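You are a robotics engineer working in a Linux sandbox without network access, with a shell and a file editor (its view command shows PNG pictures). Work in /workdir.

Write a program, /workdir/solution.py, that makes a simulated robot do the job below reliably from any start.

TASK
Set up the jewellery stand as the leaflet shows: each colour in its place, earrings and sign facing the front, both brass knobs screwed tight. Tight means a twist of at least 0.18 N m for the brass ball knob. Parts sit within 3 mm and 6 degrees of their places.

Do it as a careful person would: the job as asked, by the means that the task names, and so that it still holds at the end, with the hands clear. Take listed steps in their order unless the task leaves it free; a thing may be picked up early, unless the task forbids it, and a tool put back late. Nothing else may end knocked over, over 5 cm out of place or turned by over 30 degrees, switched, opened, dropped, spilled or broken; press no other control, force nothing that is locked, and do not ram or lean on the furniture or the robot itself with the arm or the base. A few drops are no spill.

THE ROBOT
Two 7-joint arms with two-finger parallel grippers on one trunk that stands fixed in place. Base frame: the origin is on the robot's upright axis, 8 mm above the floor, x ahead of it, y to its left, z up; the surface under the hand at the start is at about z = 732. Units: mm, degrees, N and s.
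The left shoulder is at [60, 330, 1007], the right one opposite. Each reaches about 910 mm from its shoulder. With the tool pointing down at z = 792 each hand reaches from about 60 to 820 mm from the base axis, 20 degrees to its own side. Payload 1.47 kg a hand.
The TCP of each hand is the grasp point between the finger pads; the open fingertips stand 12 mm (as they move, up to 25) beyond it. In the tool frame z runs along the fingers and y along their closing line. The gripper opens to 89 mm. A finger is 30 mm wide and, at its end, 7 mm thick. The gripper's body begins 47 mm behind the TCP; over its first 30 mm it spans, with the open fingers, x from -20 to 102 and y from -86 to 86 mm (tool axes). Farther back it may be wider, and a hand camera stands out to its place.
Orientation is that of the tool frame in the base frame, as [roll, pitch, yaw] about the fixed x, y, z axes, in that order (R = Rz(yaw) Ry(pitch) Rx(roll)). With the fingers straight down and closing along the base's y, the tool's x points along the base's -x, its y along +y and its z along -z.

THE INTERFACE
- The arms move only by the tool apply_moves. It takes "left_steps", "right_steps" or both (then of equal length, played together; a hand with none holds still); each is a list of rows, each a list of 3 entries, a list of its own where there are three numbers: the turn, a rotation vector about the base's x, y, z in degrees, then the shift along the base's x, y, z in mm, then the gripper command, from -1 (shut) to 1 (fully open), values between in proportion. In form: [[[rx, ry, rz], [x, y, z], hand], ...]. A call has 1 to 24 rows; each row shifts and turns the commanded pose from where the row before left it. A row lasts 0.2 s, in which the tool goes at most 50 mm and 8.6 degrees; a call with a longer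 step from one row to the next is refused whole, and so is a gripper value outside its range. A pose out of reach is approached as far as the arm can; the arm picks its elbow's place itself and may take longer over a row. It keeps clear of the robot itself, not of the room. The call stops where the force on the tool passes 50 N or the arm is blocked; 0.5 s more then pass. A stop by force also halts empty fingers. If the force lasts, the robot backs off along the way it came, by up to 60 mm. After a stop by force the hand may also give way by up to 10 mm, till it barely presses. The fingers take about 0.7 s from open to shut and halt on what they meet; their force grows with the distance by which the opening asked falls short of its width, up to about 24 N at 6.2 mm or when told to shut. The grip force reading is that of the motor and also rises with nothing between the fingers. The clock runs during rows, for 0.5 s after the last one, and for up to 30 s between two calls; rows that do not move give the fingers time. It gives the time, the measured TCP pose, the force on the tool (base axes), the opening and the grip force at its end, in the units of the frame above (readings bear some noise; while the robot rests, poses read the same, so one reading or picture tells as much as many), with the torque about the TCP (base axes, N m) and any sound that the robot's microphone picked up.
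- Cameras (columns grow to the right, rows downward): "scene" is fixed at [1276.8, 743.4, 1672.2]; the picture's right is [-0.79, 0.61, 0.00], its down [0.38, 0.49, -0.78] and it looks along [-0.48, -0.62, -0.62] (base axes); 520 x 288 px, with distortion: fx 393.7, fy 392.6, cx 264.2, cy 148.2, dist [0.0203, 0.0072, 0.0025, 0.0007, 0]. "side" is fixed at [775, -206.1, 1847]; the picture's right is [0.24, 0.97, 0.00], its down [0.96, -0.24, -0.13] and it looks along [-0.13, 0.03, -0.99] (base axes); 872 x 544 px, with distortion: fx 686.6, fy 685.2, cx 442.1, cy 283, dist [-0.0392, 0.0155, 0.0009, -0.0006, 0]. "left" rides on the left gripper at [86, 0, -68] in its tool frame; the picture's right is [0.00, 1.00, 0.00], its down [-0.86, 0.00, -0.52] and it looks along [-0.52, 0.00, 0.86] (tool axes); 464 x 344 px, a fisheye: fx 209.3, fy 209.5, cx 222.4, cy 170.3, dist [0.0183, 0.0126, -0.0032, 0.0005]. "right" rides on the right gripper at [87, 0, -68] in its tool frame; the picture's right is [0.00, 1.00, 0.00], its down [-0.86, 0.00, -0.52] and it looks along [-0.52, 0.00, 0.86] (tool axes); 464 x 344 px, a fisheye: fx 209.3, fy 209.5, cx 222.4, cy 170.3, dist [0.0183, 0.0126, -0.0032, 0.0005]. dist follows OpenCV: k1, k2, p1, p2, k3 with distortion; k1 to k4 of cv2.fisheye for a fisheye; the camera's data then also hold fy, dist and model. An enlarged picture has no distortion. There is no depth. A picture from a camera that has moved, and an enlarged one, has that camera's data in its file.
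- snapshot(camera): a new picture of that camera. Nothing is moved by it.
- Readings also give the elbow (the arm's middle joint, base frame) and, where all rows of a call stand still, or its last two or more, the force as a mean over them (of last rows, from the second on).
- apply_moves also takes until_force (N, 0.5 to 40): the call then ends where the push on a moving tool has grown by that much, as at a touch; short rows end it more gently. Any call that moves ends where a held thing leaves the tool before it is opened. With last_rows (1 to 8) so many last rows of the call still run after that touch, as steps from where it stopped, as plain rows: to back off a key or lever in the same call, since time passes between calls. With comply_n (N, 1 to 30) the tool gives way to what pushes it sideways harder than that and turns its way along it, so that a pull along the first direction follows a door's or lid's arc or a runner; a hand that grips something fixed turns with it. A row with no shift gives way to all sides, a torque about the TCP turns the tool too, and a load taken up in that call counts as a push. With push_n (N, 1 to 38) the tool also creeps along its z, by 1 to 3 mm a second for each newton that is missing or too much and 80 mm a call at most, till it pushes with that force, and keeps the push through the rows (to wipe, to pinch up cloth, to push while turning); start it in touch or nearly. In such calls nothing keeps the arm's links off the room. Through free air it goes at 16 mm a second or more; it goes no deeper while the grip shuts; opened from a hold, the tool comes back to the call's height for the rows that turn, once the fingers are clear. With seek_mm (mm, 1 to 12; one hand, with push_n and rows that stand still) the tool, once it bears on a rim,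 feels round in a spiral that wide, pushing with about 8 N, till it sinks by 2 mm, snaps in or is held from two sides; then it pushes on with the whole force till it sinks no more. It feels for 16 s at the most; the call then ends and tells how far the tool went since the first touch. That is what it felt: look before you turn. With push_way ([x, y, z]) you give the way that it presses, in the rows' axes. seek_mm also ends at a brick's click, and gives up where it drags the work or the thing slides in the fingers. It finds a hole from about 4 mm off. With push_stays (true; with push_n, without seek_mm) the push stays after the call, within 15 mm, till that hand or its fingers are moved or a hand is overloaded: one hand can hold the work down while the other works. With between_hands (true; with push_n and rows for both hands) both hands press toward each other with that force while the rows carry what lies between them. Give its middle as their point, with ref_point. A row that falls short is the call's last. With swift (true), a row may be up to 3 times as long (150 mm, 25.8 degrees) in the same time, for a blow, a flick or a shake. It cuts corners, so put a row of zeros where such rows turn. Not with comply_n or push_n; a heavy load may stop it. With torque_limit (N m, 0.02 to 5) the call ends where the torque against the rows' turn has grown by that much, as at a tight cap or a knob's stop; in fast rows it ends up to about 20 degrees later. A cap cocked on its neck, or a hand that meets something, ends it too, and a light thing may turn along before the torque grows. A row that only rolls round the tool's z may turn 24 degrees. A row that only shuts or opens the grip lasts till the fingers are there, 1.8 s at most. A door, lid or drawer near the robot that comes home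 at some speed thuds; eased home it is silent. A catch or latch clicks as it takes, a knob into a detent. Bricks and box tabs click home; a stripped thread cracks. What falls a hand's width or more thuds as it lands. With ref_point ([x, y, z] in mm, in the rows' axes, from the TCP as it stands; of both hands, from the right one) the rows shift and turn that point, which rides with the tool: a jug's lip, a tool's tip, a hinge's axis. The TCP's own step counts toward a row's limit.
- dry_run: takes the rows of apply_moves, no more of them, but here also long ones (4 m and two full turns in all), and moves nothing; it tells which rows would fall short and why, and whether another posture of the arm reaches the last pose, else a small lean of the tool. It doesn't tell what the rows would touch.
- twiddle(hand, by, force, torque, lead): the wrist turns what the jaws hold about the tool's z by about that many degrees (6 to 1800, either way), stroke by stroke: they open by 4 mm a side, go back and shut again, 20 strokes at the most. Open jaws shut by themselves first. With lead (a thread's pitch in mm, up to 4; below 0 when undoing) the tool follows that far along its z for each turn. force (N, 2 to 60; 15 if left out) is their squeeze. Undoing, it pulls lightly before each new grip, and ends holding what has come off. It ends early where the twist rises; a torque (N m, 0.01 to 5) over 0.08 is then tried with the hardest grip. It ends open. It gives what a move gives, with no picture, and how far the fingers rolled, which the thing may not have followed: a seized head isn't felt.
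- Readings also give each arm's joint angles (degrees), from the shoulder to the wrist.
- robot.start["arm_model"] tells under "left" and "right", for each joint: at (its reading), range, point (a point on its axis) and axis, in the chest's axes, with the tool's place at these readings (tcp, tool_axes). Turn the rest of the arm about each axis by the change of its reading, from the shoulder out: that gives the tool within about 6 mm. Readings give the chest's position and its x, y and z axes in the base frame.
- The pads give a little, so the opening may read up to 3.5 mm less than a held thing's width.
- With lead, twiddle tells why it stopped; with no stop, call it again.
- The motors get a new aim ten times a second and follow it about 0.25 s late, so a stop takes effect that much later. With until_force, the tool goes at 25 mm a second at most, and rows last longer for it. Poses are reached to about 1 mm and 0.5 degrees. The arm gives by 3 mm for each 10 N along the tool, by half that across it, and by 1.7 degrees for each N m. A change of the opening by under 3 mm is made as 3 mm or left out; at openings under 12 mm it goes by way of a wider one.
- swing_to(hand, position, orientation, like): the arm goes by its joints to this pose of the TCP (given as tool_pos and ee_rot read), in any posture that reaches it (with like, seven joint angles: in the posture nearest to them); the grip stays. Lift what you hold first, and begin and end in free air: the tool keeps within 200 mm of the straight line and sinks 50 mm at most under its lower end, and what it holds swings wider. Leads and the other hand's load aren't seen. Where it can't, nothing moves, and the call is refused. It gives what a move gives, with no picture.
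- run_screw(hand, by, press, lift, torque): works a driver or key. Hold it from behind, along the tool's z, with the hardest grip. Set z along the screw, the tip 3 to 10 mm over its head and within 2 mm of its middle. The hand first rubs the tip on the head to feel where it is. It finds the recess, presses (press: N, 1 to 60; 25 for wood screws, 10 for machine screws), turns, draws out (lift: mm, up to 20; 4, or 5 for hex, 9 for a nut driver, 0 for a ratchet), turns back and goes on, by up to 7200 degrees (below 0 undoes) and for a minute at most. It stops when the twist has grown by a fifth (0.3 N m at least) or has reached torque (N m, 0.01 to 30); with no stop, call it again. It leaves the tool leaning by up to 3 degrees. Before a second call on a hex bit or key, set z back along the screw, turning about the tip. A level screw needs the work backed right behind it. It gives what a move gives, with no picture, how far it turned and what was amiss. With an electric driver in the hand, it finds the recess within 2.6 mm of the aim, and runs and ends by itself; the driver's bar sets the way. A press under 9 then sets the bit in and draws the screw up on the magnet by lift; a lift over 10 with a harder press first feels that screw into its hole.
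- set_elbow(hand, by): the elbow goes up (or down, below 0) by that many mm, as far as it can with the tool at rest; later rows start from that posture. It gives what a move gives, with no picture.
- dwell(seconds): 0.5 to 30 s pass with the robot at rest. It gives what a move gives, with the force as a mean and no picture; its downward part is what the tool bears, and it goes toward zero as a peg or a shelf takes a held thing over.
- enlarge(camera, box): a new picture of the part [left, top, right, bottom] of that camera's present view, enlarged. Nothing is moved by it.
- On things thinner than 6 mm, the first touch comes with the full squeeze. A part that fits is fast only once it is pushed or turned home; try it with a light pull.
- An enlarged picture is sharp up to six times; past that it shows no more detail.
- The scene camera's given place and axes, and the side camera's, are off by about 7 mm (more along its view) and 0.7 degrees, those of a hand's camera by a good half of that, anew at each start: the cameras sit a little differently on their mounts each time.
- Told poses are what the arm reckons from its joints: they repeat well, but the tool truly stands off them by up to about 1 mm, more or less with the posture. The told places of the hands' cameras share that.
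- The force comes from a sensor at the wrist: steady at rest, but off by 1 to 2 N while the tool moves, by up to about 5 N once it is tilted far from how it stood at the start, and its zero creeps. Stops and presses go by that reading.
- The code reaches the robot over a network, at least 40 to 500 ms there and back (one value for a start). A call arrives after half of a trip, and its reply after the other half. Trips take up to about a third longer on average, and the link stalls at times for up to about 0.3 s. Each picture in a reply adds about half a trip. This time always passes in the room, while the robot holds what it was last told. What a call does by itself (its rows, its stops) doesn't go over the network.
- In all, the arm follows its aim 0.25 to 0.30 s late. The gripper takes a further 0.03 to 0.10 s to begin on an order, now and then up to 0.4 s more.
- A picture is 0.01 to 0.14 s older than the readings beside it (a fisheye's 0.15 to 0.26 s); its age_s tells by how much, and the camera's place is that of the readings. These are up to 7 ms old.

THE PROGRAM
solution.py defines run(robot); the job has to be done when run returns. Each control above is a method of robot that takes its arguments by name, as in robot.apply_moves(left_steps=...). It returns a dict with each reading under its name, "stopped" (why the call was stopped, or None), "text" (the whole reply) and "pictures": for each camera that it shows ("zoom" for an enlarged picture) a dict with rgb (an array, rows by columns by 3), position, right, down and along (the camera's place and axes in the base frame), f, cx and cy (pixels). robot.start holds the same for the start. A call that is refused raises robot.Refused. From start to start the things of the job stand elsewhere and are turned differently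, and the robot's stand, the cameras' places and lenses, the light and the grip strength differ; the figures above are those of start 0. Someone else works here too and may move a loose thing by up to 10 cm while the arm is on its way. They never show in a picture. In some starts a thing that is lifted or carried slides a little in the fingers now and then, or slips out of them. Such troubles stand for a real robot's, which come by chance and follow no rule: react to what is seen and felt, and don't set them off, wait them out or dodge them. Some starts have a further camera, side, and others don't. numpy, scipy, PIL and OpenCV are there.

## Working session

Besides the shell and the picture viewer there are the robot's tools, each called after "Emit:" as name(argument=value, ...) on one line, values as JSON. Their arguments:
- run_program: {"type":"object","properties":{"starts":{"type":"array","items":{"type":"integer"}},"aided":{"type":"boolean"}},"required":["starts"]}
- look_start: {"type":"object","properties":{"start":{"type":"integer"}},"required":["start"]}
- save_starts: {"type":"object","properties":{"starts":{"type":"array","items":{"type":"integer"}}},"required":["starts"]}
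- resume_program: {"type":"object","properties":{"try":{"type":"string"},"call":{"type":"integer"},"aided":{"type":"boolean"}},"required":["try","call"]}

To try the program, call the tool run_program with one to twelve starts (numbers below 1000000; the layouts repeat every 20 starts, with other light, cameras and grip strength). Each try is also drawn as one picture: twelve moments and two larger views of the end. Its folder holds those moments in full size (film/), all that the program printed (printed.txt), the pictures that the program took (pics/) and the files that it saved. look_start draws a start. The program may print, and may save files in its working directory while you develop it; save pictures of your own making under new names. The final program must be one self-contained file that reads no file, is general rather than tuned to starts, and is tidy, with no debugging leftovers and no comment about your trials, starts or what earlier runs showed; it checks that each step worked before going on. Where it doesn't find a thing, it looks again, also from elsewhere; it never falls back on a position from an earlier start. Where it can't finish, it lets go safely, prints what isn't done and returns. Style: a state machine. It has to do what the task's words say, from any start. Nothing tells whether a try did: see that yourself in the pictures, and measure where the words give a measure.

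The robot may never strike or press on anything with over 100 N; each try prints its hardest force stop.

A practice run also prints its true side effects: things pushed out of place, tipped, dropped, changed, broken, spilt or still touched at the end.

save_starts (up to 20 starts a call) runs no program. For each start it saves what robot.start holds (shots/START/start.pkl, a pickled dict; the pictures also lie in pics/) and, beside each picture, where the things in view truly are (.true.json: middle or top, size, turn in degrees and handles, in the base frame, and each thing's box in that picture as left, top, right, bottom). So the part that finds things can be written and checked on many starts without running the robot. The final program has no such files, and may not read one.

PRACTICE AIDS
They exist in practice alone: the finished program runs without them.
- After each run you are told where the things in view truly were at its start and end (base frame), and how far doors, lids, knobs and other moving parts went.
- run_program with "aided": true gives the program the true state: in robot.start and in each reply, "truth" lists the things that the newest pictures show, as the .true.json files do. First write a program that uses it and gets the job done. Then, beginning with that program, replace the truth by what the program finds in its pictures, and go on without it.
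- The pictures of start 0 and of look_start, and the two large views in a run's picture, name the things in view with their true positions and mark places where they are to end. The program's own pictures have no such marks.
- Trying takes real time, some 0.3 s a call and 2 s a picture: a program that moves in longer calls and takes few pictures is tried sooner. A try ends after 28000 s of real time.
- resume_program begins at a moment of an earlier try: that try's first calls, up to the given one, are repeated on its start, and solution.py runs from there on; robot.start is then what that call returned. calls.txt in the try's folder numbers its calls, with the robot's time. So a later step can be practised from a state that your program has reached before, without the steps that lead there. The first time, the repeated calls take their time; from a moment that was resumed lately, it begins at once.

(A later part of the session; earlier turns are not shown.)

```bash
cd /workdir && cat src/50_plan.py
```

```text
# ---------------------------------------------------------------------------
# Planning: which hand takes a part how, and where it is set down on the way
# ---------------------------------------------------------------------------

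State = enum.Enum("State", "SURVEY CHOOSE LOCATE PLAN APPROACH PULL DRAG GRASP CARRY ALIGN SEAT SET_DOWN RELEASE "
                           "VERIFY NUDGE MOUNT SCREW TIGHTEN INSPECT RECOVER FINISH")

LEAST_ROOM = 0.9
HOVER = 45.0
RUN_UP = 9.0  # How far beside its slot a finger comes down to push a leaning plate.

# How parts are pinched: the part's tilt as in RESTS, the height of the pinched spot along its z, the
# closing axis, the width, how far the fingers reach down past that spot, and a cost.
PINCHES = {
    "post": [(0, 74, Y, 14, 14, 0), (90, 58, Y, 14, 5.5, 1)],
    "bridge": [(0, 7, X, 42, 5.6, 0)],
    "knob": [(0, 8.5, Y, KNOB_WIDTH, 6, 0), (0, 22, Y, 16, 4.5, 3), (100, 6.3, Y, KNOB_WIDTH, 8, 1)],
    "cone": [(0, 16, Y, 25, 5.5, 0), (0, 32, Y, 14, 6, 5), (106, 14.5, Y, 25, 9, 1)],
    "ring": [(0, 5.5, Y, 23, 4.2, 0), (50, 4, Y, 23, 5, 1), (90, 4, Y, 23, 6, 1)],
    "card": [(0, 58, X, 2.4, 8, 0), (0, 61, X, 2.4, 5, 0.5), (-90, 48, Y, 50, 0.9, 12), (90, 46, Y, 50, 3, 12)],
    "pad": [(0, 12, Y, 39.6, 5.5, 0), (90, 8, Y, 39.6, 4, 1), (180, 6, Y, 39.6, 6, 1)],
    "sign": [(0, 42, Y, 58, 12, 0), (0, 44, X, 3, 10, 12), (-90, 40, Y, 58, 1.2, 12), (90, 40, Y, 58, 1.2, 12)],
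}
# How far from the middle of the pads the pinched spot may be.
ASIDES = {"bridge": (8, 16), "card": (8, 16), "pad": (9, 17, 24), "sign": (9, 18)}

# The tilts from which a part falls onto its base when it is let go.
RIGHTING = {"cone": (18, 28, 36), "knob": (15, 30), "ring": (15, 30, 45), "pad": (20, 40, 55)}


@dataclass(eq=False)
class Grasp:
    pose: np.ndarray
    width: float
    cost: float = 0.0
    plain: bool = False
    axial: bool = False


@dataclass(eq=False)
class Station:
    """A place for a part: the pose in which it comes to rest, and those in which it may be taken or let go."""

    pose: np.ndarray
    variants: list
    seat: bool = False
    goal: bool = False


@dataclass
class Reach:
    """A way to reach a station: which of its variants, as seen from its pose, and how far the fingers open."""

    cost: float
    station: Station
    variant: np.ndarray
    opening: float


@dataclass
class Move:
    """A hand's move with a part, which it grasps and carries, pulls from behind, or drags by its top."""

    hand: Hand
    grasp: Grasp
    pick: Reach
    put: Reach
    manner: State = State.GRASP

    @property
    def cost(self):
        return self.grasp.cost + self.pick.cost + self.put.cost


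@functools.lru_cache(maxsize=None)
def grasps(kind):
    """The poses of the tool in a part's frame: at several leans, with the part at the pads' middle or sides."""
    result, leans = [], both_ways(range(7, 50, 6 if kind in ("card", "pad", "sign") else 10))
    for tilt, height, across, width, below, cost in PINCHES[kind]:
        sides, tip = (0, 180) if tilt or SYMMETRY[kind] == 360 else (0,), finger_tip(width)
        pad = np.array(list(itertools.product(np.arange(-14.5, 15), [width / 2 - 0.6], tip - np.arange(0.5, 38))))
        for side, lean, aside in itertools.product(sides, leans, both_ways(ASIDES.get(kind, (5, 9.5)))):
            sine, cosine = np.sin(np.radians(lean)), np.cos(np.radians(lean))
            depth = (below - 12.7 * abs(sine) - aside * sine - 3 * (1 - cosine)) / cosine
            tool = pointing_down([0, 0, 0], heading(across) - 90 + side, lean) @ shift(-aside, 0, depth - tip)
            tool = shift(z=height) @ turn(-tilt * Y) @ tool
            if SYMMETRY[kind]:
                area = (SHAPES[kind].distance(apply(tool, pad)) < 0).sum()
                firm, frailty = area > (24 if below > 3 else 2), 50 / max(area, 1) + 1.2 * abs(aside) / SHAPES[kind].radius
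            else:
                firm, frailty = depth > (2.5 if tilt else 0.8), 0.06 * abs(aside) + 1.5 * max(0, 1 - depth * cosine / below)
            if firm:
                result.append(Grasp(tool, width, cost + frailty, not cost, not (lean or aside)))
    return result


@functools.lru_cache(maxsize=None)
def touches(kind, side):
    """The poses of the tool in a plate's frame in which a fingertip touches its top, at the front (1) or back (-1)."""
    (face, _, top), result = SHAPES[kind].corners[0].max(0), []
    for opening, azimuth, lean in itertools.product((20, 40), range(0, 360, 30), both_ways(range(7, 50, 7))):
        tool, corners = pointing_down([0, 0, 0], azimuth, lean), hand_shape(opening).corners[0]
        finger = np.linspace(corners[:, None], corners[None], 60).reshape(-1, 3)
        heights = apply(tool, finger)[:, 2]
        tip = finger[heights < heights.min() + 5]
        inner, outer = sorted((apply(tool, tip * [1, sign, 1]) * [side, 1, 1] for sign in (1, -1)), key=lambda p: p[0, 0])
        for points in [inner] + [outer] * int(outer[:, 0].min() - inner[:, 0].max() > RUN_UP + 5):
            front = points[points[:, 0] < points[:, 0].min() + 0.1].mean(0)
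            result += [Grasp(shift(side * (face - front[0]), y - front[1], top - heights.min() - 5) @ tool, opening,
                             (points is inner) + 2 * bool(azimuth % 90) + abs(y) / 20) for y in both_ways((10, 18))]
    return tuple(result)


class Planner:
    """Finds the next move of a part. It shuns the pairs of hand and grasp that have failed before."""

    def __init__(self, scene, hands, part, failed=()):
        self.scene, self.hands, self.part, self.kind, self.failed = scene, hands, part, part.kind, failed
        self.source = self.station(part.pose, step=6, seat=scene.seat_of(part.kind, part.pose) is not None)
        self.fallen_plate = part.kind in SLOTTED and tilt_of(part.pose) > 45
        self.candidates = functools.lru_cache(maxsize=None)(self.within_reach)
        self.reach = functools.lru_cache(maxsize=None)(self.best_reach)

    def station(self, pose, cost=0.0, step=15, **flags):
        return Station(pose, [(turn(yaw * Z), cost) for yaw in range(0, 360, SYMMETRY[self.kind] or step)], **flags)

    def righting(self, pose):
        """A station at which the part may also be let go tilted, to fall onto its base."""
        station, base = self.station(pose), self.part.shape.corners[0]
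        for yaw, tilt, spin in itertools.product(range(0, 360, SYMMETRY[self.kind] or 30), RIGHTING[self.kind],
                                                 range(0, 360, SYMMETRY[self.kind] or 360)):
            tilted = turn(yaw * Z) @ turn(tilt * Y, base[:, 2].min() / 2 * Z) @ turn(spin * Z)
            lift = base[:, 2].min() - apply(tilted, base if self.kind == "cone" else self.part.shape.cloud)[:, 2].min()
            station.variants += [(shift(z=lift + fall) @ tilted, (tilt / 25) ** 2 + fall / 3) for fall in (1, 4, 8)]
        return station

    def free_seats(self):
        """Stations at the empty seats in the part's tray and on the stand."""
        scene, kind, stations = self.scene, self.kind, []
        sockets = np.array([seat[:2, 3] for seat in scene.tray_seats("post")])
        for seat in scene.seats(kind):
            in_tray = scene.board_under(seat) is not scene.plinth
            usable = in_tray or (scene.borne(kind, seat) and kind not in ("bridge", "knob"))
            if usable and not scene.in_the_way(self.part, way_into(kind, seat)):
                wide = kind == "cone" and norm(sockets - seat[:2, 3]).min() < 1
                cost = in_tray * (4 if kind == "card" else 1)
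                stations.append(self.righting(seat) if wide else self.station(seat, cost, seat=True))
        return stations

    def clear_spots(self):
        """Poses on the table, the trays and the plinth with level, bare ground all round."""
        scene, radius = self.scene, self.part.shape.radius + 3
        marks = np.vstack([apply(board.pose, np.vstack([board.shape.points, board.shape.skin])) for board in scene.boards])
        for x, y in itertools.product((-200, -160, -120, -72, -28, 18, 60), range(-560, 561, 40)):
            point = apply(scene.row, [x, y, 0])
            point[2] = scene.ground(point[None])[0]
            if norm((marks - point)[:, :2]).min() > radius and all(
                    thing.shape.distance(apply(inverse(thing.pose), point + np.outer([10, 50, 90], Z))).min() > radius + 18
                    for thing in scene.known(self.part, *scene.boards)):
                yield shift(*point) @ turn(heading(scene.row[:3, 0]) * Z)

    def nearest_first(self, stations, *ends):
        return sorted(stations, key=lambda s: sum(norm((s.pose - end.pose)[:3, 3]) ** 1.2 for end in (self.source, *ends)))

    def standing_spots(self):
        lying = tilt_of(self.source.pose) > 15 and self.kind in RIGHTING
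        return [self.righting(pose) if lying else self.station(pose) for pose in self.clear_spots()]

    def lying_spots(self):
        """Stations at which the part lies on its side, pointing in various directions."""
        shape, spots = self.part.shape, self.nearest_first(map(self.station, self.clear_spots()))
        face_up = self.fallen_plate and self.source.pose[2, 0] > 0
        lying = centred(shape, turn(RESTS[self.kind][0 if face_up else 1][0] * Y), np.zeros(3))
        lying = shift(z=-apply(lying, shape.cloud)[:, 2].min()) @ lying
        return [self.station(spot.pose @ turn(yaw * Z) @ lying) for spot in spots[:40:5] for yaw in range(0, 360, 45)]

    def within_reach(self, station, hand, usable=None):
        """For each grasp: the variants of a station that the arm can reach, with their costs, the cheapest first."""
        usable = usable or [grasp for grasp in grasps(self.kind)
                            if not (station.goal and self.kind == "knob" and grasp.width < KNOB_WIDTH)]
        variants, extras = map(np.array, zip(*station.variants))
        tools = station.pose @ variants[None] @ np.array([grasp.pose for grasp in usable])[:, None]
        leans = np.degrees(np.arccos(np.clip(-tools[..., 2, 2], -1, 1)))
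        stretches = norm(tools[..., :3, 3] - 247 * tools[..., :3, 2] - hand.arm.shoulder)
        which = np.argwhere((leans < 62) & (stretches < LONGEST_STRETCH + 80) & (np.abs(tools[..., 2, 1]) < 0.55))
        result = {}
        if len(which):
            tools, leans = tools[tuple(which.T)], leans[tuple(which.T)]
            postures, strains = hand.arm.postures(tools, self.fallen_plate)
            gaps = self.scene.room_for_balls(*hand.arm.balls(postures), self.part)
            costs = strains + (leans / 30) ** 2 + extras[which[:, 1]] + np.maximum(25 - gaps, 0) / 6
            if self.kind in (*SLOTTED, "pad"):  # A low camera sees these poorly.
                costs += 4 * np.maximum(-tools[:, 2, 0], 0)
            costs[gaps < 6] = np.inf
            for index in np.argsort(costs)[:np.isfinite(costs).sum()]:
                result.setdefault(usable[which[index, 0]], []).append((costs[index], variants[which[index, 1]]))
        return result

    def best_reach(self, station, hand, grasp, usable=None):
        """The cheapest way to reach a station with a grasp that leaves room for the hand, or None."""
        best = None
        for cost, variant in self.candidates(station, hand, usable).get(grasp, []):
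            if best and best.cost <= cost:
                break
            tool = station.pose @ variant @ grasp.pose
            for margin in (6, 10, 16):
                opening = max(13, round(grasp.width + margin))
                if self.scene.room(hand_shape(opening), tool, self.part, most=2) < LEAST_ROOM:
                    break
                gap = min(self.scene.room(hand_shape(opening), shift(z=z) @ tool, self.part, most=7) for z in (6, 25, HOVER))
                if gap < LEAST_ROOM or hand.arm.postures(shift(z=HOVER) @ tool, self.fallen_plate)[1][0] == np.inf:
                    break
                total = cost + (16 - margin) / 10 + 4 * (1 - gap / 7) ** 2
                if not best or total < best.cost:
                    best = Reach(total, station, variant, opening)
        return best

    def carry(self, source, target):
        """The cheapest single carry from one station to another, or None."""
        best, least = None, np.inf
        for hand in self.hands:
            picks = self.candidates(source, hand, None)
            puts = self.candidates(target, hand, None) if picks else {}
            bounds = [(g.cost + picks[g][0][0] + puts[g][0][0], g) for g in picks if g in puts]
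            for bound, grasp in sorted(bounds, key=lambda entry: entry[0]):
                if least <= bound:
                    break
                pick = self.reach(source, hand, grasp)
                put = pick and self.reach(target, hand, grasp)
                if put:
                    move = Move(hand, grasp, pick, put)
                    cost = move.cost + sum(2 for other, tried in self.failed
                                           if other is hand and norm(turn_between(tried.pose, grasp.pose)) < 8)
                    if cost < least:
                        best, least = move, cost
        return best

    def first_carry(self, place):
        """The first carry of the shortest way to the part's place, or None."""
        source, goal = self.source, self.station(place, seat=True, goal=True)
        if not any(self.reach(source, hand, grasp) for hand in self.hands for grasp in self.candidates(source, hand, None)):
            return None
        direct = self.carry(source, goal)
        if direct and direct.cost < 10:
            return direct
        ways, onward = [(direct.cost - 6, direct)] if direct else [], []
        waypoints = [station for station in self.free_seats() if not np.allclose(station.pose, place)]
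        waypoints += self.standing_spots() if self.kind in STANDING else []
        waypoints = [station for station in self.nearest_first(waypoints, goal)
                     if norm((station.pose - source.pose)[:3, 3]) > 10 or tilt_of(source.pose) > 15]
        for station in waypoints:
            last = self.carry(self.station(station.pose), goal)
            first = last and self.carry(source, station)
            onward += [station] if last else []
            ways += [(first.cost + last.cost, first)] if first else []
            if len(ways) >= 5 or (len(onward) >= 12 and tilt_of(source.pose) > 45):
                break
        if not ways:
            for station in self.lying_spots() if tilt_of(source.pose) > 45 else waypoints:
                first = self.carry(source, station)
                seconds = (self.carry(station, later) for later in onward[:12 if self.fallen_plate else 6] if first)
                ways += [(first.cost + second.cost, first) for second in itertools.islice(filter(None, seconds), 2)]
                if len(ways) >= 8:
                    break
        return min(ways, key=lambda way: way[0])[1] if ways else None

    def carry_aside(self, solids):
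        """A carry that takes the part well away from some (shape, pose) pairs and from the plinth, or None."""
        plinth, moves = self.scene.plinth, []
        for station in self.nearest_first(self.free_seats()) + self.nearest_first(self.standing_spots()):
            solid = self.part.shape, station.pose
            if gap_between(solid, (plinth.shape, plinth.pose), 65) >= 65 \
                    and all(gap_between(solid, other, 32) >= 32 for other in solids):
                moves += filter(None, [self.carry(self.source, station)])
            if len(moves) >= 6:
                break
        return min(moves, key=lambda move: move.cost - 3 * move.put.station.seat, default=None)

    def put_down(self, hand, station):
        """A way to a station, or else to any free one, with the part as it now sits in the hand; or None."""
        grasp = Grasp(inverse(hand.grip), hand.width)
        others = self.free_seats() + (self.standing_spots() if self.kind in STANDING else [])
        return next(filter(None, (self.best_reach(one, hand, grasp, (grasp,))
                                  for one in [station, *self.nearest_first(others)])), None)

    def laid_level(self, pose):
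        """The pose let down onto the ground, or None if the part might tip or catch on an edge there."""
        shape, steps = self.part.shape, np.linspace(-1, 1, 41)
        half = np.abs(pose[2, :3]) < 0.7
        grid = np.array(list(itertools.product(*[steps if level else [0] for level in half])))
        heights = self.scene.ground(apply(pose, shape.middle + grid * (shape.half_size + 4)))
        bearing = grid[heights == heights.max()][:, half]
        drop = apply(pose, shape.cloud)[:, 2].min() - heights.max()
        if drop < -2 or max(*bearing.min(0), *-bearing.max(0)) > -0.25:
            return None
        return shift(z=-drop) @ pose

    def pulling_poses(self, fingers, outward):
        """Poses of the tool with the fingertips behind the part, and then such with the fingertips on top of it."""
        part, solid = self.part, (self.part.shape, self.part.pose)
        heights = apply(part.pose, part.shape.cloud)[:, 2]
        spots = [(0, min(8, np.ptp(heights) - 2))] * int(np.ptp(heights) > 7) + [(0, 0), (12, 0)]
        for (nearer, depth), lean in itertools.product(spots, range(0, 60, 4)):
            tool = pointing_down(part.middle, heading(outward), lean)
            tip = min(apply(tool, fingers.corners[0] * [1, 0, 1]), key=lambda corner: corner[2])
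            tool = shift(*[*part.middle[:2], heights.max() - depth] - nearer * outward - tip) @ tool
            while depth and gap_between((fingers, tool), solid, 2) < 2:
                tool = shift(*outward) @ tool
            yield tool, State.PULL if depth else State.DRAG

    def drag(self, place):
        """A move that draws the part toward the robot until it can be taken, or None."""
        scene, part, middle, drags = self.scene, self.part, self.part.middle, []
        if self.kind in ("knob", "cone") or abs(scene.gap_below(part.shape, part.pose)) > 2:
            return None
        hand = min(self.hands, key=lambda one: norm(middle - one.arm.shoulder))
        axes = [X] if self.kind == "bridge" else np.eye(3)
        outward = unit([1, 1, 0] * max((sign * part.pose[:3, :3] @ axis for axis in axes for sign in (1, -1)),
                                       key=lambda way: way[:2] @ (middle - hand.arm.shoulder)[:2]))
        opening = round(min(60, 0.8 * part.shape.radius))
        for tool, manner in self.pulling_poses(hand_shape(opening), outward):
            if (hand.arm.postures([tool, shift(z=HOVER) @ tool])[1] < np.inf).all() \
                    and scene.room(hand_shape(opening), tool, part) > 0:
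                break
        else:
            return None
        touch = Grasp(inverse(part.pose) @ tool, opening)
        for pull, yaw in itertools.product(range(18, 190, 12), both_ways((10, 20))):
            end = self.laid_level(shift(*-pull * outward) @ turn(yaw * Z, middle) @ part.pose)
            if end is None or np.radians(abs(yaw)) * part.shape.radius > 0.6 * pull:
                continue
            blockers = scene.in_the_way(part, way_along(part.pose, end))
            cleared = scene.without(part, *blockers)
            level = shift(z=(part.pose - end)[2, 3]) @ end @ touch.pose
            postures, strains = hand.arm.postures(level)
            if strains[0] == np.inf or cleared.room_for_balls(*hand.arm.balls(postures))[0] < 10 \
                    or any(cleared.room(hand_shape(opening), pose) < 0 for pose in straight(tool, level, 15)):
                continue
            short = Planner(cleared, self.hands, Thing(part.kind, part.colour, shift(*6 * outward) @ end))
            if short.carry(short.source, short.station(place) if self.kind == "bridge" else short.source):
                cost = (pull + abs(yaw)) / 40 + len(blockers)
                drags.append(Move(hand, touch, Reach(0, self.source, np.eye(4), opening),
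                                  Reach(cost, self.station(end), np.eye(4), opening), manner))
            if len(drags) >= 10:
                break
        return min(drags, key=lambda move: move.cost, default=None)

    def poke(self, place, side):
        """The hand and the touch with which a plate at its place is best pushed from the front (1) or back (-1)."""
        station, best, least = self.station(place), None, np.inf
        options = [(touch.cost + ways[0][0], hand, touch) for hand in self.hands
                   for touch, ways in self.within_reach(station, hand, touches(self.kind, side)).items()]
        for cost, hand, touch in sorted(options, key=lambda option: option[0]):
            if least <= cost:
                break
            tools = [place @ shift(side * x, 0, z) @ touch.pose for x in (RUN_UP, -3.5 - 1.5 * side) for z in (0, 20, HOVER)]
            gap = min(self.scene.room(hand_shape(touch.width), tool, self.part, most=6) for tool in tools)
            if gap > LEAST_ROOM and cost + 6 - gap < least and (hand.arm.postures(tools)[1] < np.inf).all():
                best, least = (hand, touch), cost + 6 - gap
        if not best:
            raise Setback(f"no hand has room to straighten the {self.part}")
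        return best

    def stroke(self, place):
        """The hand, the grasp and the run of yaws with which a knob at its place is screwed on fastest."""
        yaws, options = np.arange(0, -720, -7.5), []
        for hand, grasp in itertools.product(self.hands, [grasp for grasp in grasps(self.kind) if grasp.plain]):
            tools = [place @ turn(yaw * Z) @ grasp.pose for yaw in yaws[:48]]
            postures, strains = hand.arm.postures(tools)
            free = (strains < np.inf) & (self.scene.room_for_balls(*hand.arm.balls(postures), self.part) > 12)
            for index in np.flatnonzero(free):
                free[index] = self.scene.room(hand_shape(grasp.width + 14), tools[index], self.part, most=1) > 0
            run = []
            for index, yaw in enumerate(yaws):
                smooth = abs(postures[index % 48, 6] - postures[index % 48 - 1, 6]) < 30
                run = (run * int(smooth) + [yaw]) * int(free[index % 48])
                options.append((len(run) * (1 + 2 * grasp.axial) - 4 * grasp.cost, hand, grasp, run))
        _, hand, grasp, run = max(options, key=lambda option: option[0])
        if len(run) < 4:
            raise Setback("no hand has room to turn the knob")
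        return hand, grasp, run[::3] if grasp.axial else run


def way_into(kind, seat):
    """The poses through which a part comes down into a seat."""
    return [shift(z=z) @ seat for z in np.arange(0, FITS[kind][1] + 26, 12)]


def way_along(start, end):
    """The poses through which a part is dragged."""
    return straight(shift(z=(end - start)[2, 3]) @ start, end, 15)
```

```bash
cd /workdir && cat src/55_look.py; sed -n 1,150p src/60_job.py
```

```text
# ---------------------------------------------------------------------------
# Looking round
# ---------------------------------------------------------------------------


class Lookout:
    """Takes the hand cameras to where they can see, and keeps the scene up to date."""

    def __init__(self, scene, hands):
        self.scene, self.hands = scene, hands

    def nearest_hands(self, point):
        return sorted(self.hands, key=lambda hand: norm(point - hand.arm.shoulder) + 0.2 * norm(point - hand.tool[:3, 3]))

    def view(self, point, radius, earlier, of, by):
        hands = sorted(self.nearest_hands(point), key=lambda hand: hand is not by)
        for hand, farther in itertools.product(hands, (0, 80)):
            viewpoints = hand.viewpoints(point, max(230, 1.7 * radius) + farther, earlier, of)
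            if any(map(hand.try_travel, itertools.islice(viewpoints, 0, 30, 10))):
                hand.open(OPEN)
                return hand.zoom(point, radius)
        raise Setback("no camera gets a view of the place")

    def views(self, point, radius, of=None, by=None):
        """Pictures from two sides of what is round a point: of a certain part, and by a certain hand if it can."""
        first = self.view(point, radius, [], of, by)
        return [first, self.view(point, radius, [first], of, by)]

    def finger_views(self, hand):
        """Pictures of the hand's own fingers, which also tell roughly where its camera sits."""
        views = []
        for opening in (44, OPEN):
            hand.open(opening)
            hand.call("dwell", seconds=0.5)
            views.append(hand.zoom(hand.tool[:3, 3], 0.8 * opening))
        sights = [(view, finger_shape(view.opening), lambda by, tool=view.tool: tool @ shift(*by), None) for view in views]
        hand.camera.mount = shift(*-adjust(sights, [5, 5, 5], 10)) @ hand.camera.mount
        return views

    def find_furniture(self, pictures):
        """Find the plinth, the trays and the leaflet. Returns whether all of them were found."""
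        scene = self.scene
        for thing in scene.fixed.values():
            thing.pose = None
        score, scene.plinth.pose = scene.find_fixed(scene.plinth, pictures, [680, 0], 320, range(0, 360, 4))
        if score < LIKELY:
            return False
        scene.table, yaws = scene.plinth.pose[2, 3], heading(scene.row[:3, 0]) + np.arange(-40, 41, 4)
        for tray, side in zip(scene.boards[1:], (-1, 1)):
            score, tray.pose = scene.find_fixed(tray, pictures, apply(scene.row, 350 * side * Y), 140, yaws)
            tray.pose[2, 3] = scene.table
            if score < 0.7 * LIKELY:
                return False
        score, scene.leaflet.pose = scene.find_leaflet(pictures)
        return score > 0.7 * LIKELY

    def survey(self):
        """Find everything on the table, and calibrate the cameras on the way."""
        scene, overviews, fingers = self.scene, [], []
        for x, y in ((620, 300), (600, 200), (560, 400)):
            for hand in self.hands:
                hand.go(straight(hand.tool, pointing_down([x, y * hand.sign, 1095], -10 * hand.sign, 20)))
                fingers += self.finger_views(hand)
                overviews.append(hand.snapshot())
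                hand.go(straight(hand.tool, hand.tool @ turn(-90 * hand.sign * Z)))
                overviews.append(hand.snapshot())
                hand.go(straight(hand.tool, hand.rest))
            if self.find_furniture(overviews):
                break
        else:
            raise Setback("the plinth, its trays and the leaflet were not all found")
        close = {tray.kind: self.views(tray.middle - 20 * X, 215) for tray in scene.boards[1:]}
        close["plinth"] = [view for hand in self.hands for view in self.views(scene.plinth.middle - 20 * X, 200, by=hand)]
        scene.calibrate([hand.camera for hand in self.hands], sum(close.values(), overviews), fingers)
        scene.leaflet.pose = scene.find_leaflet(overviews)[1]
        for picture in overviews:
            scene.balance_colours(picture)
        for part in scene.parts:
            part.pose = None
        for part in sorted(scene.parts, key=lambda part: (part.colour == "grey", -part.shape.radius)):
            tray = scene.tray_of(part.kind)
            score, pose = max(scene.find(part, close[tray.kind], tray.middle, 250),
                              scene.find_seated(part, close["plinth"], scene.plinth.middle, 170), key=lambda found: found[0])
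            if score > FAINT:
                part.pose = scene.tidied(part, pose)
        for part in scene.parts:
            if part.pose is None:
                self.search(part)

    def locate(self, part):
        """Measure the pose of a part from nearby. Returns whether it is about where it was thought to be."""
        scene = self.scene
        for _ in range(3):
            expected = part.middle
            pictures = self.views(expected, part.shape.radius + 30, of=part)
            score, pose = scene.find(part, pictures, expected, 25)
            if score < 0.9 * LIKELY:
                break
            part.pose = scene.tidied(part, pose)
            if scene.turned_round(part, pictures):
                part.pose = part.pose @ turn(180 * Z)
            if norm((part.middle - expected)[:2]) < 25:
                return True
        return False

    def search(self, part):
        """Look for a part round where it was last seen, and then all over the table. Returns whether it is found."""
        scene = self.scene
        last = scene.tray_of(part.kind).middle if part.pose is None else part.middle
        last[2] = scene.table + TRAY_TOP
        patches = apply(scene.row, list(itertools.product((-70, 130), range(-480, 481, 240), [TRAY_TOP])))
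        for middle in [last, *sorted(patches, key=lambda patch: norm(patch - last))]:
            part.pose = None
            score, part.pose = scene.find(part, self.views(middle, 170), middle, 150)
            if score > FAINT and self.locate(part):
                return True
        part.pose = None
        return False
# ---------------------------------------------------------------------------
# The job, as a state machine
# ---------------------------------------------------------------------------

SIGHTING = 25.0
MOST_ATTEMPTS, MOST_MISSES, MOST_NUDGES = 16, 4, 10
KNOB_OPENING = KNOB_WIDTH + 12
TIGHT, FIRM = 0.21, 0.26  # N m: the least twist that counts, and the twist to aim at


@dataclass(eq=False)
class Step:
    """Filling one place on the stand or, if there are solids to keep off, moving a part out of their way."""

    kind: str
    index: int = 0
    part: Thing = None
    keep_off: list = field(default_factory=list)
    tight: bool = False
    done: bool = False
    attempts: int = 0
    nudges: int = 0
    balance: float = 0.3  # Where the top of a card or the sign is thought to be when it stands on its edge.

    def takes(self, part):
        return part.kind == self.kind and (self.kind not in LEAFLET_COLOURS
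                                           or part.colour == LEAFLET_COLOURS[self.kind][self.index])

    def __str__(self):
        return f"clearing away the {self.part}" if self.keep_off else f"{self.kind} {self.index + 1}"


def sits_at(part, place):
    """Whether a part is straight and fully down in a place, which then holds it within the tolerance."""
    off, period = inverse(place) @ part.pose, SYMMETRY[part.kind]
    twist = abs((heading(off[:3, 0]) + period / 2) % period - period / 2) if period else 0
    miss = apply(off, part.shape.middle) - part.shape.middle
    return norm(miss[:2]) < 5 and abs(miss[2]) < 2.8 and max(tilt_of(off), twist) < 4.5


def lean_in(part, slot):
    """The angle by which a card or the sign leans forward in its slot."""
    top = apply(inverse(slot) @ part.pose, 2 * part.shape.middle * Z)
    return float(np.clip(np.degrees(top[0] / (top[2] - 5)), -SLOT_PLAY, SLOT_PLAY))


class Job:
    """Each state is a method that returns the next state, or raises a Setback."""

    def __init__(self, robot):
        link, self.scene = Link(robot), Scene()
        self.hands = left, right = [Hand(link, self.scene, side) for side in ("left", "right")]
        left.other, right.other = right, left
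        self.lookout = Lookout(self.scene, self.hands)
        self.steps = [Step(kind, index) for kind, places in PLACES.items() for index in range(len(places))]
        self.step, self.hand, self.move, self.target = self.steps[0], right, None, None
        self.snags, self.failed = collections.Counter(), collections.defaultdict(list)
        self.stroke, self.turned, self.misses = [], 0.0, 0
        self.surveyed = self.inspected = self.nudged = False

    def run(self, state=State.SURVEY):
        while state:
            try:
                state = getattr(self, "on_" + state.name.lower())()
            except Setback as setback:
                print(f"{self.step}: {setback}")
                self.step.attempts += 1
                state = State.RECOVER if self.step.attempts < MOST_ATTEMPTS else State.FINISH

    @property
    def part(self):
        return self.step.part

    def place(self, step):
        return self.scene.places(step.kind)[step.index]

    def planner(self):
        return Planner(self.scene, self.hands, self.part, self.failed[self.part])

    def entry(self, reach):
        """How far above a station the part begins to engage with it."""
        return FITS[self.part.kind][1] if reach.station.seat else 0

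    def tool_for_pick(self):
        return self.part.pose @ self.move.pick.variant @ self.move.grasp.pose

    def tool_over(self, pose, height):
        return shift(z=height) @ pose @ self.move.put.variant @ inverse(self.hand.grip)

    def height_left(self):
        """How far the held part is above its target."""
        return (self.hand.tool - self.tool_over(self.target, 0))[2, 3]

    def blame_grasp(self, complaint):
        self.failed[self.part].append((self.hand, self.move.grasp))
        return Setback(complaint)

    def clear_away(self, parts, solids):
        self.steps[:0] = [Step(part.kind, part=part, keep_off=solids) for part in parts]
        return State.CHOOSE

    def judge(self, otherwise):
        """The state that follows from where the part has just been seen."""
        step, part, place = self.step, self.part, self.place(self.step)
        if step.keep_off:
            step.done = all(gap_between((part.shape, part.pose), solid, 45) >= 45 if solid[0] is SHAPES["plinth"]
                            else gap_between((part.shape, part.pose), solid, 12) >= 12 for solid in step.keep_off)
        elif step.kind == "knob":
            miss = apply(inverse(place), part.pose[:3, 3])
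            threaded = norm(miss[:2]) < 5 and abs(miss[2]) < 7
            if threaded and not step.tight:
                return State.MOUNT
            step.done = step.tight = threaded
        elif step.kind in SLOTTED:
            lean = lean_in(part, place)
            step.done = sits_at(part, place @ turn(lean * Y, 5 * Z))
            if step.done and self.inspected and abs(lean) > np.interp(step.nudges, [0, MOST_NUDGES], [2.2, SLOT_PLAY]):
                step.done = False
                return State.NUDGE
        else:
            step.done = sits_at(part, place)
        return State.CHOOSE if step.done else otherwise

    def on_survey(self):
        scene, kinds = self.scene, list(PLACES)
        for hand in self.hands:
            hand.unfold()
        self.lookout.survey()
        self.surveyed = True
        self.steps = [Step(s.kind, s.index, tight=s.tight, attempts=s.attempts) for s in self.steps if not s.keep_off]
        self.steps.sort(key=lambda s: (kinds.index(s.kind), -norm(self.place(s)[:3, 3] - scene.tray_of(s.kind).middle)))
        return self.clear_away(scene.overshadowed(), [(scene.plinth.shape, scene.plinth.pose)])

    def on_choose(self):
        """Take the next step. Among steps of one kind, parts that have given trouble come last."""
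        waiting = [step for step in self.steps if not step.done]
        if not self.surveyed or not waiting:
            return State.INSPECT if self.surveyed else State.SURVEY
        placed = [step.part for step in self.steps if step.done and not step.keep_off]
        pairs = [(step, part) for step in waiting for part in self.scene.parts
                 if step.kind == waiting[0].kind and step.takes(part) and part not in placed]

        def rank(pair):
            step, part = pair
            there = part.pose is not None and norm((part.pose - self.place(step))[:3, 3]) < 8
            return (not there, self.snags[part], waiting.index(step), part is not step.part,
                    999 if part.pose is None else tilt_of(part.pose))

        self.step, self.step.part = (waiting[0], waiting[0].part) if waiting[0].keep_off else min(pairs, key=rank)
        return State.LOCATE
```

```bash
cd /workdir && sed -n 151,393p src/60_job.py; cat dbg.py
```

```text
    def on_locate(self):
        part = self.part
        if not (part.pose is not None and self.lookout.locate(part) or self.lookout.search(part)):
            raise Setback(f"the {part} is nowhere to be seen")
        return self.judge(State.PLAN)

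    def on_plan(self):
        step, part, planner = self.step, self.part, self.planner()
        step.attempts += 1
        if step.attempts >= MOST_ATTEMPTS:
            raise Setback("too many attempts")
        if step.keep_off:
            self.move = planner.carry_aside(step.keep_off)
            step.done = not self.move
            return State.APPROACH if self.move else State.CHOOSE
        way = way_into(part.kind, self.place(step))
        if not self.scene.in_the_way(part, way):
            self.move = planner.first_carry(self.place(step))
            if not self.move and (self.snags[part] or len(PLACES[part.kind]) == 1):
                self.move = planner.drag(self.place(step))
            if not self.move:
                self.snags[part] += 1
                raise Setback(f"no grip takes the {part} to its place for now")
            if self.move.manner is State.GRASP:
                return State.APPROACH
            way = way_along(part.pose, self.move.put.station.pose)
        blockers = self.scene.in_the_way(part, way)
        return self.clear_away(blockers, [(part.shape, pose) for pose in way]) if blockers else State.APPROACH

    def on_approach(self):
        self.hand = hand = self.move.hand
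        part = self.part
        hand.hover(self.tool_for_pick(), self.move.pick.opening)
        score, pose = self.scene.refind(part, hand.zoom(part.middle, part.shape.radius + 15))
        if score < FAINT:
            raise self.blame_grasp(f"the {part} is no longer where it was")
        part.pose, self.inspected = pose, False
        return self.move.manner

    def on_pull(self):
        self.hand.descend(self.tool_for_pick())
        return self.draw_near(functools.partial(self.hand.move, until_force=8))

    def on_drag(self):
        self.hand.lower_to(shift(z=2) @ self.tool_for_pick())
        self.hand.press(2, 5)
        return self.draw_near(functools.partial(self.hand.slide, force=5))

    def draw_near(self, along):
        hand, end = self.hand, self.move.put.station.pose
        tool = end @ self.move.grasp.pose
        along(straight(hand.aim, shift(z=(hand.aim - tool)[2, 3]) @ tool, 3))
        hand.rise(HOVER)
        self.part.pose = end
        return State.LOCATE

    def on_grasp(self):
        hand = self.hand
        if hand.lower_to(self.tool_for_pick()) > 2:
            raise self.blame_grasp("the fingers have met something on their way down")
        self.part.pose = self.part.pose @ self.move.pick.variant
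        if not hand.pinch(self.part, self.move.grasp.width):
            raise self.blame_grasp(f"the fingers have not shut on the {self.part}")
        hand.rise(max(22, self.entry(self.move.pick) + 8))
        self.misses = 0
        return State.CARRY

    def on_carry(self):
        self.hand.travel(self.tool_over(self.move.put.station.pose, self.entry(self.move.put) + SIGHTING))
        return State.ALIGN

    def on_align(self):
        """Measure the held part and its target in the same pictures."""
        scene, hand, part, move, station = self.scene, self.hand, self.part, self.move, self.move.put.station
        mouth = apply(station.pose, self.entry(move.put) * Z)
        pictures = [hand.zoom((part.middle + mouth) / 2, part.shape.radius + SIGHTING), hand.snapshot()]
        if hand.regrip(pictures[0]) and self.misses < MOST_MISSES:
            self.misses += 1
            move.put = self.planner().put_down(hand, station) or move.put
            return State.CARRY
        board, change = scene.board_under(station.pose), None
        if board:
            change = scene.anchor(board, pictures, part)
        if change is not None:
            station.pose = change @ station.pose
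        elif board is scene.plinth:
            self.surveyed = False
            raise Setback("the plinth is no longer where it was")
        on_stand = station.seat and board is scene.plinth
        self.target = scene.true_place(part.kind, station.pose, pictures) if on_stand else station.pose
        return State.SEAT if station.seat else State.SET_DOWN

    def on_seat(self):
        """Press the part home, rubbing it over the rim if it does not sink at once."""
        hand, kind, entry = self.hand, self.part.kind, self.entry(self.move.put)
        above, home = self.tool_over(self.target, entry + 2.5), FITS[kind][2]
        hand.go(straight(hand.aim, above, 7) + [above])
        weight = hand.weight
        hand.press(entry + 2.5, 6)
        if self.height_left() > home:
            hand.slide([shift(*point) @ hand.aim for point in (*circle(1.5, 0, 10), 0 * Z)], 3)
            hand.press(self.height_left(), 6)
        self.misses += 1
        if self.height_left() <= home or (kind in SLOTTED and self.misses >= MOST_MISSES):
            return State.RELEASE
        hand.rise(9)
        if kind == "knob" and hand.weight > weight + 0.6:  # The post comes along, so the thread has taken.
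            hand.press(9, 6)
            return State.RELEASE
        hand.rise(entry + 5)
        if self.misses >= MOST_MISSES:
            raise self.blame_grasp(f"the {self.part} does not go into its place")
        return State.CARRY

    def on_set_down(self):
        self.hand.lower_to(self.tool_over(self.target, -0.5))
        return State.RELEASE

    def on_release(self):
        self.hand.open(self.move.put.opening)
        self.hand.rise(HOVER)
        variant = self.move.put.variant
        self.part.pose = self.target @ variant if tilt_of(variant) < 1 else self.target
        return State.VERIFY if self.move.put.station.goal else State.LOCATE

    def on_verify(self):
        scene, part = self.scene, self.part
        score, pose = scene.find_in(part, [self.hand.zoom(part.middle, part.shape.radius + 15)], part.pose)
        if score < LIKELY:
            return State.LOCATE
        part.pose = pose
        return self.judge(State.LOCATE)

    def on_nudge(self):
        """Straighten a plate: tip it back, which brings its foot to the slot's front, and ease its top forward."""
        step, side = self.step, np.sign(lean_in(self.part, self.place(self.step)))
        step.nudges, self.nudged = step.nudges + 1, True
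        if side > 0:
            self.poke(1, -4.8)
        step.balance = self.poke(-1, np.clip(step.balance - side * (step.nudges > 1), -2.5, 2.5))
        self.part.pose = self.place(step)
        return State.VERIFY

    def poke(self, side, aim):
        """Push a plate's top from the front (1) or from behind (-1) to an aim. Returns where it has been pushed to."""
        self.hand, touch = hand, _ = self.planner().poke(self.place(self.step), side)

        def tool_at(x):
            return self.place(self.step) @ shift(x) @ touch.pose

        hand.hover(tool_at(side * RUN_UP), touch.width)
        self.scene.anchor(self.scene.plinth, [hand.zoom(self.part.middle, 70), hand.snapshot()])
        hand.descend(tool_at(side * RUN_UP))
        hand.move(straight(hand.aim, tool_at(aim), 1) + [tool_at(aim)], until_force=3)
        reached = (hand.tool - tool_at(0))[:3, 3] @ self.place(self.step)[:3, 0]
        hand.go(straight(hand.aim, tool_at(aim + 5 * side), 1.5))
        hand.rise(HOVER)
        return reached

    def on_mount(self):
        """Bring open fingers round a knob that sits on its thread."""
        self.target = self.place(self.step)
        self.target[:2, 3] = (self.target[:2, 3] + self.part.pose[:2, 3]) / 2
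        self.hand, grasp, yaws = self.planner().stroke(self.target)
        self.stroke, self.turned = [self.target @ turn(yaw * Z) @ grasp.pose for yaw in yaws], 0.0
        self.hand.hover(self.stroke[0], KNOB_OPENING)
        self.hand.descend(self.stroke[0])
        return State.SCREW

    def on_screw(self):
        """Turn the knob by one stroke, and come back with open fingers."""
        hand = self.hand
        if self.turned > 1.7 * THREAD_TURNS * 360:
            raise Setback("the knob turns without getting tight")
        if not hand.shut(KNOB_WIDTH):
            raise Setback("the fingers have not shut on the knob")
        resists = hand.move(self.stroke, torque_limit=0.15)
        self.unwind()
        return State.TIGHTEN if resists else State.SCREW

    def unwind(self):
        hand, stroke = self.hand, self.stroke
        here = np.argmin([norm(turn_between(tool, hand.tool)) for tool in stroke])
        self.turned += 10 + here * norm(turn_between(*stroke[:2]))
        hand.open(KNOB_OPENING)
        hand.go(straight(hand.aim, stroke[here]) + stroke[here::-1])

    def on_tighten(self):
        """Turn the knob on in small steps, until the wrist feels a firm twist."""
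        hand, axis_point = self.hand, self.target[:3, 3]
        slack, most = hand.twist(axis_point), 0.0
        hand.shut(KNOB_WIDTH)
        for yaw in np.arange(2.5, min(33, 7.5 * len(self.stroke) - 7), 2.5):
            hand.go([turn(-yaw * Z, axis_point) @ self.stroke[0]] * 2)
            most = max(most, hand.twist(axis_point) - slack)
            if most >= FIRM:
                break
        self.unwind()
        if most < TIGHT:
            return State.SCREW
        print(f"{self.step}: tightened with {most:.2f} N m")
        self.step.tight, self.part.pose = True, self.target
        hand.rise(HOVER)
        return State.VERIFY

    def on_inspect(self):
        """Look the stand over. Go back to the plates, which any jolt may tip, and to whatever is not plainly in place."""
        scene = self.scene
        if self.inspected and not self.nudged:
            return State.FINISH
        self.inspected, self.nudged = True, False
        pictures = self.lookout.views(scene.plinth.middle + 40 * Z, 170)
        scene.anchor(scene.plinth, pictures)
        for step in (step for step in self.steps if not step.keep_off):
            part = step.part
            score = scene.find_in(part, pictures, self.place(step))[0]
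            step.done = score > FAINT and sits_at(part, self.place(step)) and step.kind not in SLOTTED
        return State.CHOOSE

    def on_recover(self):
        """Take a held part back to where it came from, or else set it down where it is; then get clear."""
        hand, move = self.hand, self.move
        if hand.held and move.pick:
            move.put, move.pick, self.misses = move.pick, None, 0
            return State.CARRY
        for hand in self.hands:
            hand.withdraw()
        return State.CHOOSE

    def on_finish(self):
        for hand in self.hands:
            try:
                hand.withdraw()
                hand.park()
            except Setback as setback:
                print(f"Getting clear: {setback}")
        waiting = [str(step) for step in self.steps if not step.done and not step.keep_off]
        print("Not done: " + ", ".join(waiting) if waiting else "The stand is set up.")


def run(robot):
    Job(robot).run()
import pickle,time,os,sys
np.set_printoptions(precision=1,suppress=True,linewidth=200)
LOG=open('log.txt','w');CALLS=[0];PICS=[];OLD={}
def log(*a): print(*a,file=LOG,flush=True)
def d(a,b): return np.r_[(b-a)[:3,3],turn_between(a,b)]
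_call=Link.call
def call(self,name,**k):
    CALLS[0]+=1;r=_call(self,name,**k)
    snd=[l for l in r['text'].split('\n') if l.lower().startswith(('sound','heard','micro'))]
    if r.get('stopped') or snd: log('   call',CALLS[0],name,r.get('stopped'),snd)
    return r
Link.call=call
def keep(f):
    def g(self,*a):
        p=f(self,*a);p.n=CALLS[0];p.side=self.side;PICS.append(p);return p
    return g
Hand.zoom=keep(Hand.zoom);Hand.snapshot=keep(Hand.snapshot)
_fit=fit
def fit(pictures,shape,pose,blockers,*a,**k):
    r=_fit(pictures,shape,pose,blockers,*a,**k);who=sys._getframe(1).f_code.co_name
    if who.startswith('on_') or who in('anchor','true_place'):
        nm=[n for n,s in SHAPES.items() if s is shape][0];m=shift(*shape.middle)
        fr=_fit(pictures,shape,r,blockers,1.6,5,3,3)
        log('   fit',who,nm,d(pose@m,r@m),'sup',np.array([100*edge_support(p,shape,r,blockers)[0] for p in pictures]).round(),'free',d(r@m,fr@m))
    return r
_find_in=Scene.find_in
def find_in(self,t,pics,seat):
    s,p=_find_in(self,t,pics,seat)
    if sys._getframe(1).f_code.co_name.startswith('on_'): log('   fit find_in',t,'%.2f'%s,None if p is None else d(seat,p))
    return s,p
Scene.find_in=find_in
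ONLY=None
_survey=Job.on_survey
def on_survey(self):
    r=_survey(self)
    if ONLY: self.steps=[s for s in self.steps if s.kind in ONLY]
    return r
Job.on_survey=on_survey
_regrip=Hand.regrip
def regrip(self,p):
    old=self.grip;r=_regrip(self,p);m=shift(*self.held.shape.middle)
    log('   regrip',r,d(old@m,self.grip@m),'sup %.2f'%edge_support(p,self.held.shape,self.held.pose,self.scene.solids(self.held))[0]);return r
Hand.regrip=regrip
_press=Hand.press
def press(self,*a):
    t=self.tool;_press(self,*a);log('   press',d(t,self.tool)[:3],self.reading('force'))
Hand.press=press
def save(job,state):
    sc=job.scene;pics=[]
    for p in PICS:
        im=np.ascontiguousarray(p.shot['rgb'][:,:,::-1])
        for t in sc.known():
            _,px,_=p.outline(t.shape,t.pose,sc.solids(t))
            for u,v in np.round(px).astype(int): im[v,u]=(0,0,255) if t.colour not in('red','pink') else (255,255,0)
        cv2.imwrite('o%04d_%s.png'%(p.n,job.last),im)
        pics.append((p.n,p.side,p.opening,p.shot))
    PICS.clear();OLD.setdefault(CALLS[0],[]).extend(pics);pics=OLD[CALLS[0]];link=job.hands[0].link;keepers=link.robot,link.readings;link.robot=None;link.readings={k:v for k,v in link.readings.items() if k not in('pictures','text')}
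    with open('j%04d.pkl'%CALLS[0],'wb') as f: Pk(f).dump((job,state.name if state else None,pics))
    link.robot,link.readings=keepers
class Pk(pickle.Pickler):
    def reducer_override(self,o):
        if isinstance(o,Picture): return object.__new__,(Picture,),{k:v for k,v in o.__dict__.items() if not(isinstance(v,np.ndarray) and v.nbytes>1e5) and k not in('tints','slopes')}
        return NotImplemented
    def persistent_id(self,o): return o.__name__ if isinstance(o,type) and globals().get(o.__name__) is o else None
class Un(pickle.Unpickler):
    def persistent_load(self,n): return globals()[n]
class Stop(Exception): pass
def traced(name):
    f=getattr(Job,name)
    def g(self):
        self.last=name[3:]+'_'+self.step.kind+('X' if self.step.keep_off else str(self.step.index));t0=time.process_time();old=self.part.pose if self.part else None
        if STOP(self,name[3:]): raise Stop()
        try: r=f(self)
        except Setback as e: log(CALLS[0],self.last,'SETBACK',e);save(self,State.RECOVER);raise
        x='';h=self.hand;p=self.part
        if name=='on_survey': x=[self.scene.table,self.scene.plinth.middle]+[np.r_[d(h.camera.told,h.camera.mount),h.camera.bias] for h in self.hands]+[str(p) for p in self.scene.parts if p.pose is None]
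        if name=='on_locate': x=str(p),p.middle,'tilt %.0f'%angle(p.pose[:3,2],Z),'' if old is None else d(old,p.pose)[:3]
        if name=='on_plan' and r==State.APPROACH: m=self.move;x=m.hand.side,'cost %.1f'%m.cost,m.manner.name,'goal' if m.put.station.goal else m.put.station.pose[:3,3],'lean %.0f/%.0f tilt %.0f'%(angle(self.tool_for_pick()[:3,2],-Z),angle((m.put.station.pose@m.put.variant@m.grasp.pose)[:3,2],-Z),tilt_of(m.put.station.pose@m.put.variant)),m.pick.opening,m.put.opening
        if name=='on_nudge': x=h.side,'lean %.0f'%angle(h.tool[:3,2],-Z),'from %.1f'%apply(inverse(self.place(self.step))@old,2*p.shape.middle*Z)[0],'balance %.1f'%self.step.balance,'w',h.opening
        if name=='on_mount': x=h.side,len(self.stroke),'lean %.0f'%angle(self.stroke[0][:3,2],-Z)
        if name=='on_tighten': x=r.name,self.turned
        if name in('on_grasp','on_carry'): x=h.opening,h.reading('grasp_force'),h.reading('force')
        if name=='on_seat': x=r.name,d(self.tool_over(self.target,0),h.tool),h.reading('force')
        if name=='on_verify': x=self.step.done,apply(inverse(self.place(self.step)),p.middle)-p.shape.middle,turn_between(np.eye(4),inverse(self.place(self.step))@p.pose),'lean %.1f'%lean_in(p,self.place(self.step)),[(t['name'][:4],t['tilt']) for t in h.link.readings.get('truth',[]) if 'card' in t['name']]
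        if name not in('on_choose','on_release','on_screw','on_approach','on_carry','on_align') or r==State.CARRY: log(CALLS[0],self.last,*x,'%.0fs'%(time.process_time()-t0))
        save(self,r);return r
    setattr(Job,name,g)
STOP=lambda job,name:False
RESUME=None
def AFTER(job): pass
def run(robot):
    for n in dir(Job):
        if n.startswith('on_'): traced(n)
    t0=time.time()
    if RESUME:
        job,state,_=Un(open('/workdir/runs/%s/j%04d.pkl'%RESUME,'rb')).load();state=State[state];CALLS[0]=RESUME[1]
        link=job.hands[0].link;link.robot,link.readings=robot,dict(robot.start)
    else: job,state=Job(robot),State.SURVEY
    try: job.run(state)
    except Stop: AFTER(job)
    T=job.hands[0].link.readings.get('truth')
    if T: print('tilts',' '.join('%s%d'%(t['name'].split()[-1][:2],t.get('tilt',0)) for t in T if t.get('tilt',0)>0))
    import resource;print('real %.0f s, cpu %.0f s, %d MB'%(time.time()-t0,time.process_time(),resource.getrusage(0).ru_maxrss/1024))
```

```bash
cd /workdir && ls runs | tail -30; ls runs/037_start61 | head -20; cat x.py; cat dev.py; sed -n 105,124p src/20_kit.py; cat m30.py
```

```text
035_start60
035_start61
035_start62
035_start63
035_start64
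035_start65
035_start66
035_start67
036_start68
036_start69
036_start70
036_start71
036_start72
036_start73
036_start74
036_start75
036_start76
036_start77
036_start78
036_start79
037_start61
037_start65
037_start73
037_start78
038_start68
038_start69
038_start70
038_start71
038_start72
038_start74
calls.txt
film
film.png
j0044.pkl
log.txt
o0008_survey_post0.png
o0011_survey_post0.png
o0012_survey_post0.png
o0014_survey_post0.png
o0019_survey_post0.png
o0022_survey_post0.png
o0023_survey_post0.png
o0025_survey_post0.png
o0028_survey_post0.png
o0030_survey_post0.png
o0033_survey_post0.png
o0035_survey_post0.png
o0037_survey_post0.png
o0039_survey_post0.png
o0042_survey_post0.png
from tools import *
import time,sys,os
np.set_printoptions(precision=2,suppress=True,linewidth=170)
def load(g,upto=99):
    for f in sorted(glob.glob('/workdir/src/*.py')):
        if int(os.path.basename(f)[:2])<=upto: exec(compile(open(f).read(),f,'exec'),g)
def draw(pic,items,z=1,col=(0,0,255)):
    im=cv2.resize(np.ascontiguousarray(pic.shot['rgb'][:,:,::-1]),None,fx=z,fy=z,interpolation=cv2.INTER_CUBIC)
    for it in items:
        _,px,_=pic.outline(it[0],it[1],it[2] if len(it)>2 else [])
        for u,v in np.round((px+.5)*z-.5).astype(int): im[v:v+1+(z>1.5),u:u+1+(z>1.5)]=col
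    return im
def toolpose(r,h):
    T=np.eye(4);T[:3,:3]=Rot.from_euler('xyz',r[h+'_ee_rot'],degrees=True).as_matrix();T[:3,3]=r[h+'_tool_pos'];return T
def offline(g,run,name='s.pkl'):
    s=int(run.split('start')[1].split('/')[0]);S=pickle.load(open(f'{run}/{name}','rb'));sc=g['Scene']();sc.table=S['table']
    for k,t in sc.fixed.items(): t.pose=S['fixed'][k]
    for t,p in zip(sc.parts,S['parts']): t.pose=p
    st=S.get('start') or pickle.load(open(f'shots/{s}/start.pkl','rb'))
    cams={h:g['Camera'](st['pictures'][h],toolpose(st,h)) for h in('left','right')}
    for c,m in zip(cams.values(),S['cams']): c.mount,c.gains=m
    return sc,cams,lambda n,h,w=88.9:g['Picture'](loadpic(glob.glob(f'{run}/pics/{n:03d}*.png')[0]),cams[h],w)
def jobat(g,run,n):
    class Un(pickle.Unpickler):
        def persistent_load(self,k): return g[k]
    f=[f for f in sorted(glob.glob(f'/workdir/runs/{run}/j*.pkl')) if int(f[-8:-4])>=n][0]
    job,state,pics=Un(open(f,'rb')).load();cam={h.side:h.camera for h in job.hands}
    return job,{k:g['Picture'](shot,cam[side],w) for k,side,w,shot in pics}
def d(a,b): return np.r_[(b-a)[:3,3],Rot.from_matrix(b[:3,:3]@a[:3,:3].T).as_rotvec(degrees=True)]
    for i in range(16):
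        wall = np.array([outer[i - 1], outer[i], inner[i - 1], inner[i]])
        shape.piece(np.vstack([wall, wall + 7.6 * Z]))
    shape.rounds.append(((11.65, 0.5), (11.65, 7.5)))
    return shape.rim(11.65, 0.55).rim(11.65, 7.6).rim(9.15, 0).rim(9.15, 8.45)


def plate_shape(thickness, width, height):
    """An upright plate. Its short edges weigh more, since only they show where it ends when it is seen edge-on."""
    shape = Shape(2.0).box((-thickness / 2, thickness / 2), (-width / 2, width / 2), (0, height))
    for y, z in itertools.product((-width / 2, width / 2), (0, height)):
        shape.line([-0.6, y, z], [0.6, y, z], 0.12)
    return shape


def card_shape():
    shape = plate_shape(2.4, 50, 64)
    for y in (-11, 11):
        shape.ball([4.75, y, 30.8], 3.5).ball([2.6, y, 45.3], 1.6)
    return shape.trimmed([4.75], (-12, -10, 10, 12), (27.4, 34.2))
from dev import *
load(globals())
job,pics=jobat(globals(),sys.argv[1],int(sys.argv[2]));h=job.hand;sc=job.scene
for x in job.hands: x.camera.__dict__.setdefault('bias',np.zeros(3))
goal=job.tool_over(job.move.put.station.pose, job.entry(job.move.put) + SIGHTING)
print(h.reading('joint angles'),h.arm.postures([h.tool,goal]),h.room(h.tool,h.opening),h.room(goal,h.opening))
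for path in h.routes(goal):
    q=h.arm.follow(h.reading('joint angles'),path)
    if q is None: print('nofollow',next(i for i in range(1,len(path)+1) if h.arm.follow(h.reading('joint angles'),path[:i]) is None),len(path));continue
    g=sc.room_for_balls(*h.arm.balls(q),h.held);r=[h.room(p,h.opening) for p in path];print(len(path),'balls %.0f@%d'%(g.min(),g.argmin()),'room %.0f@%d'%(min(r),np.argmin(r)),q[g.argmin()].round())
```

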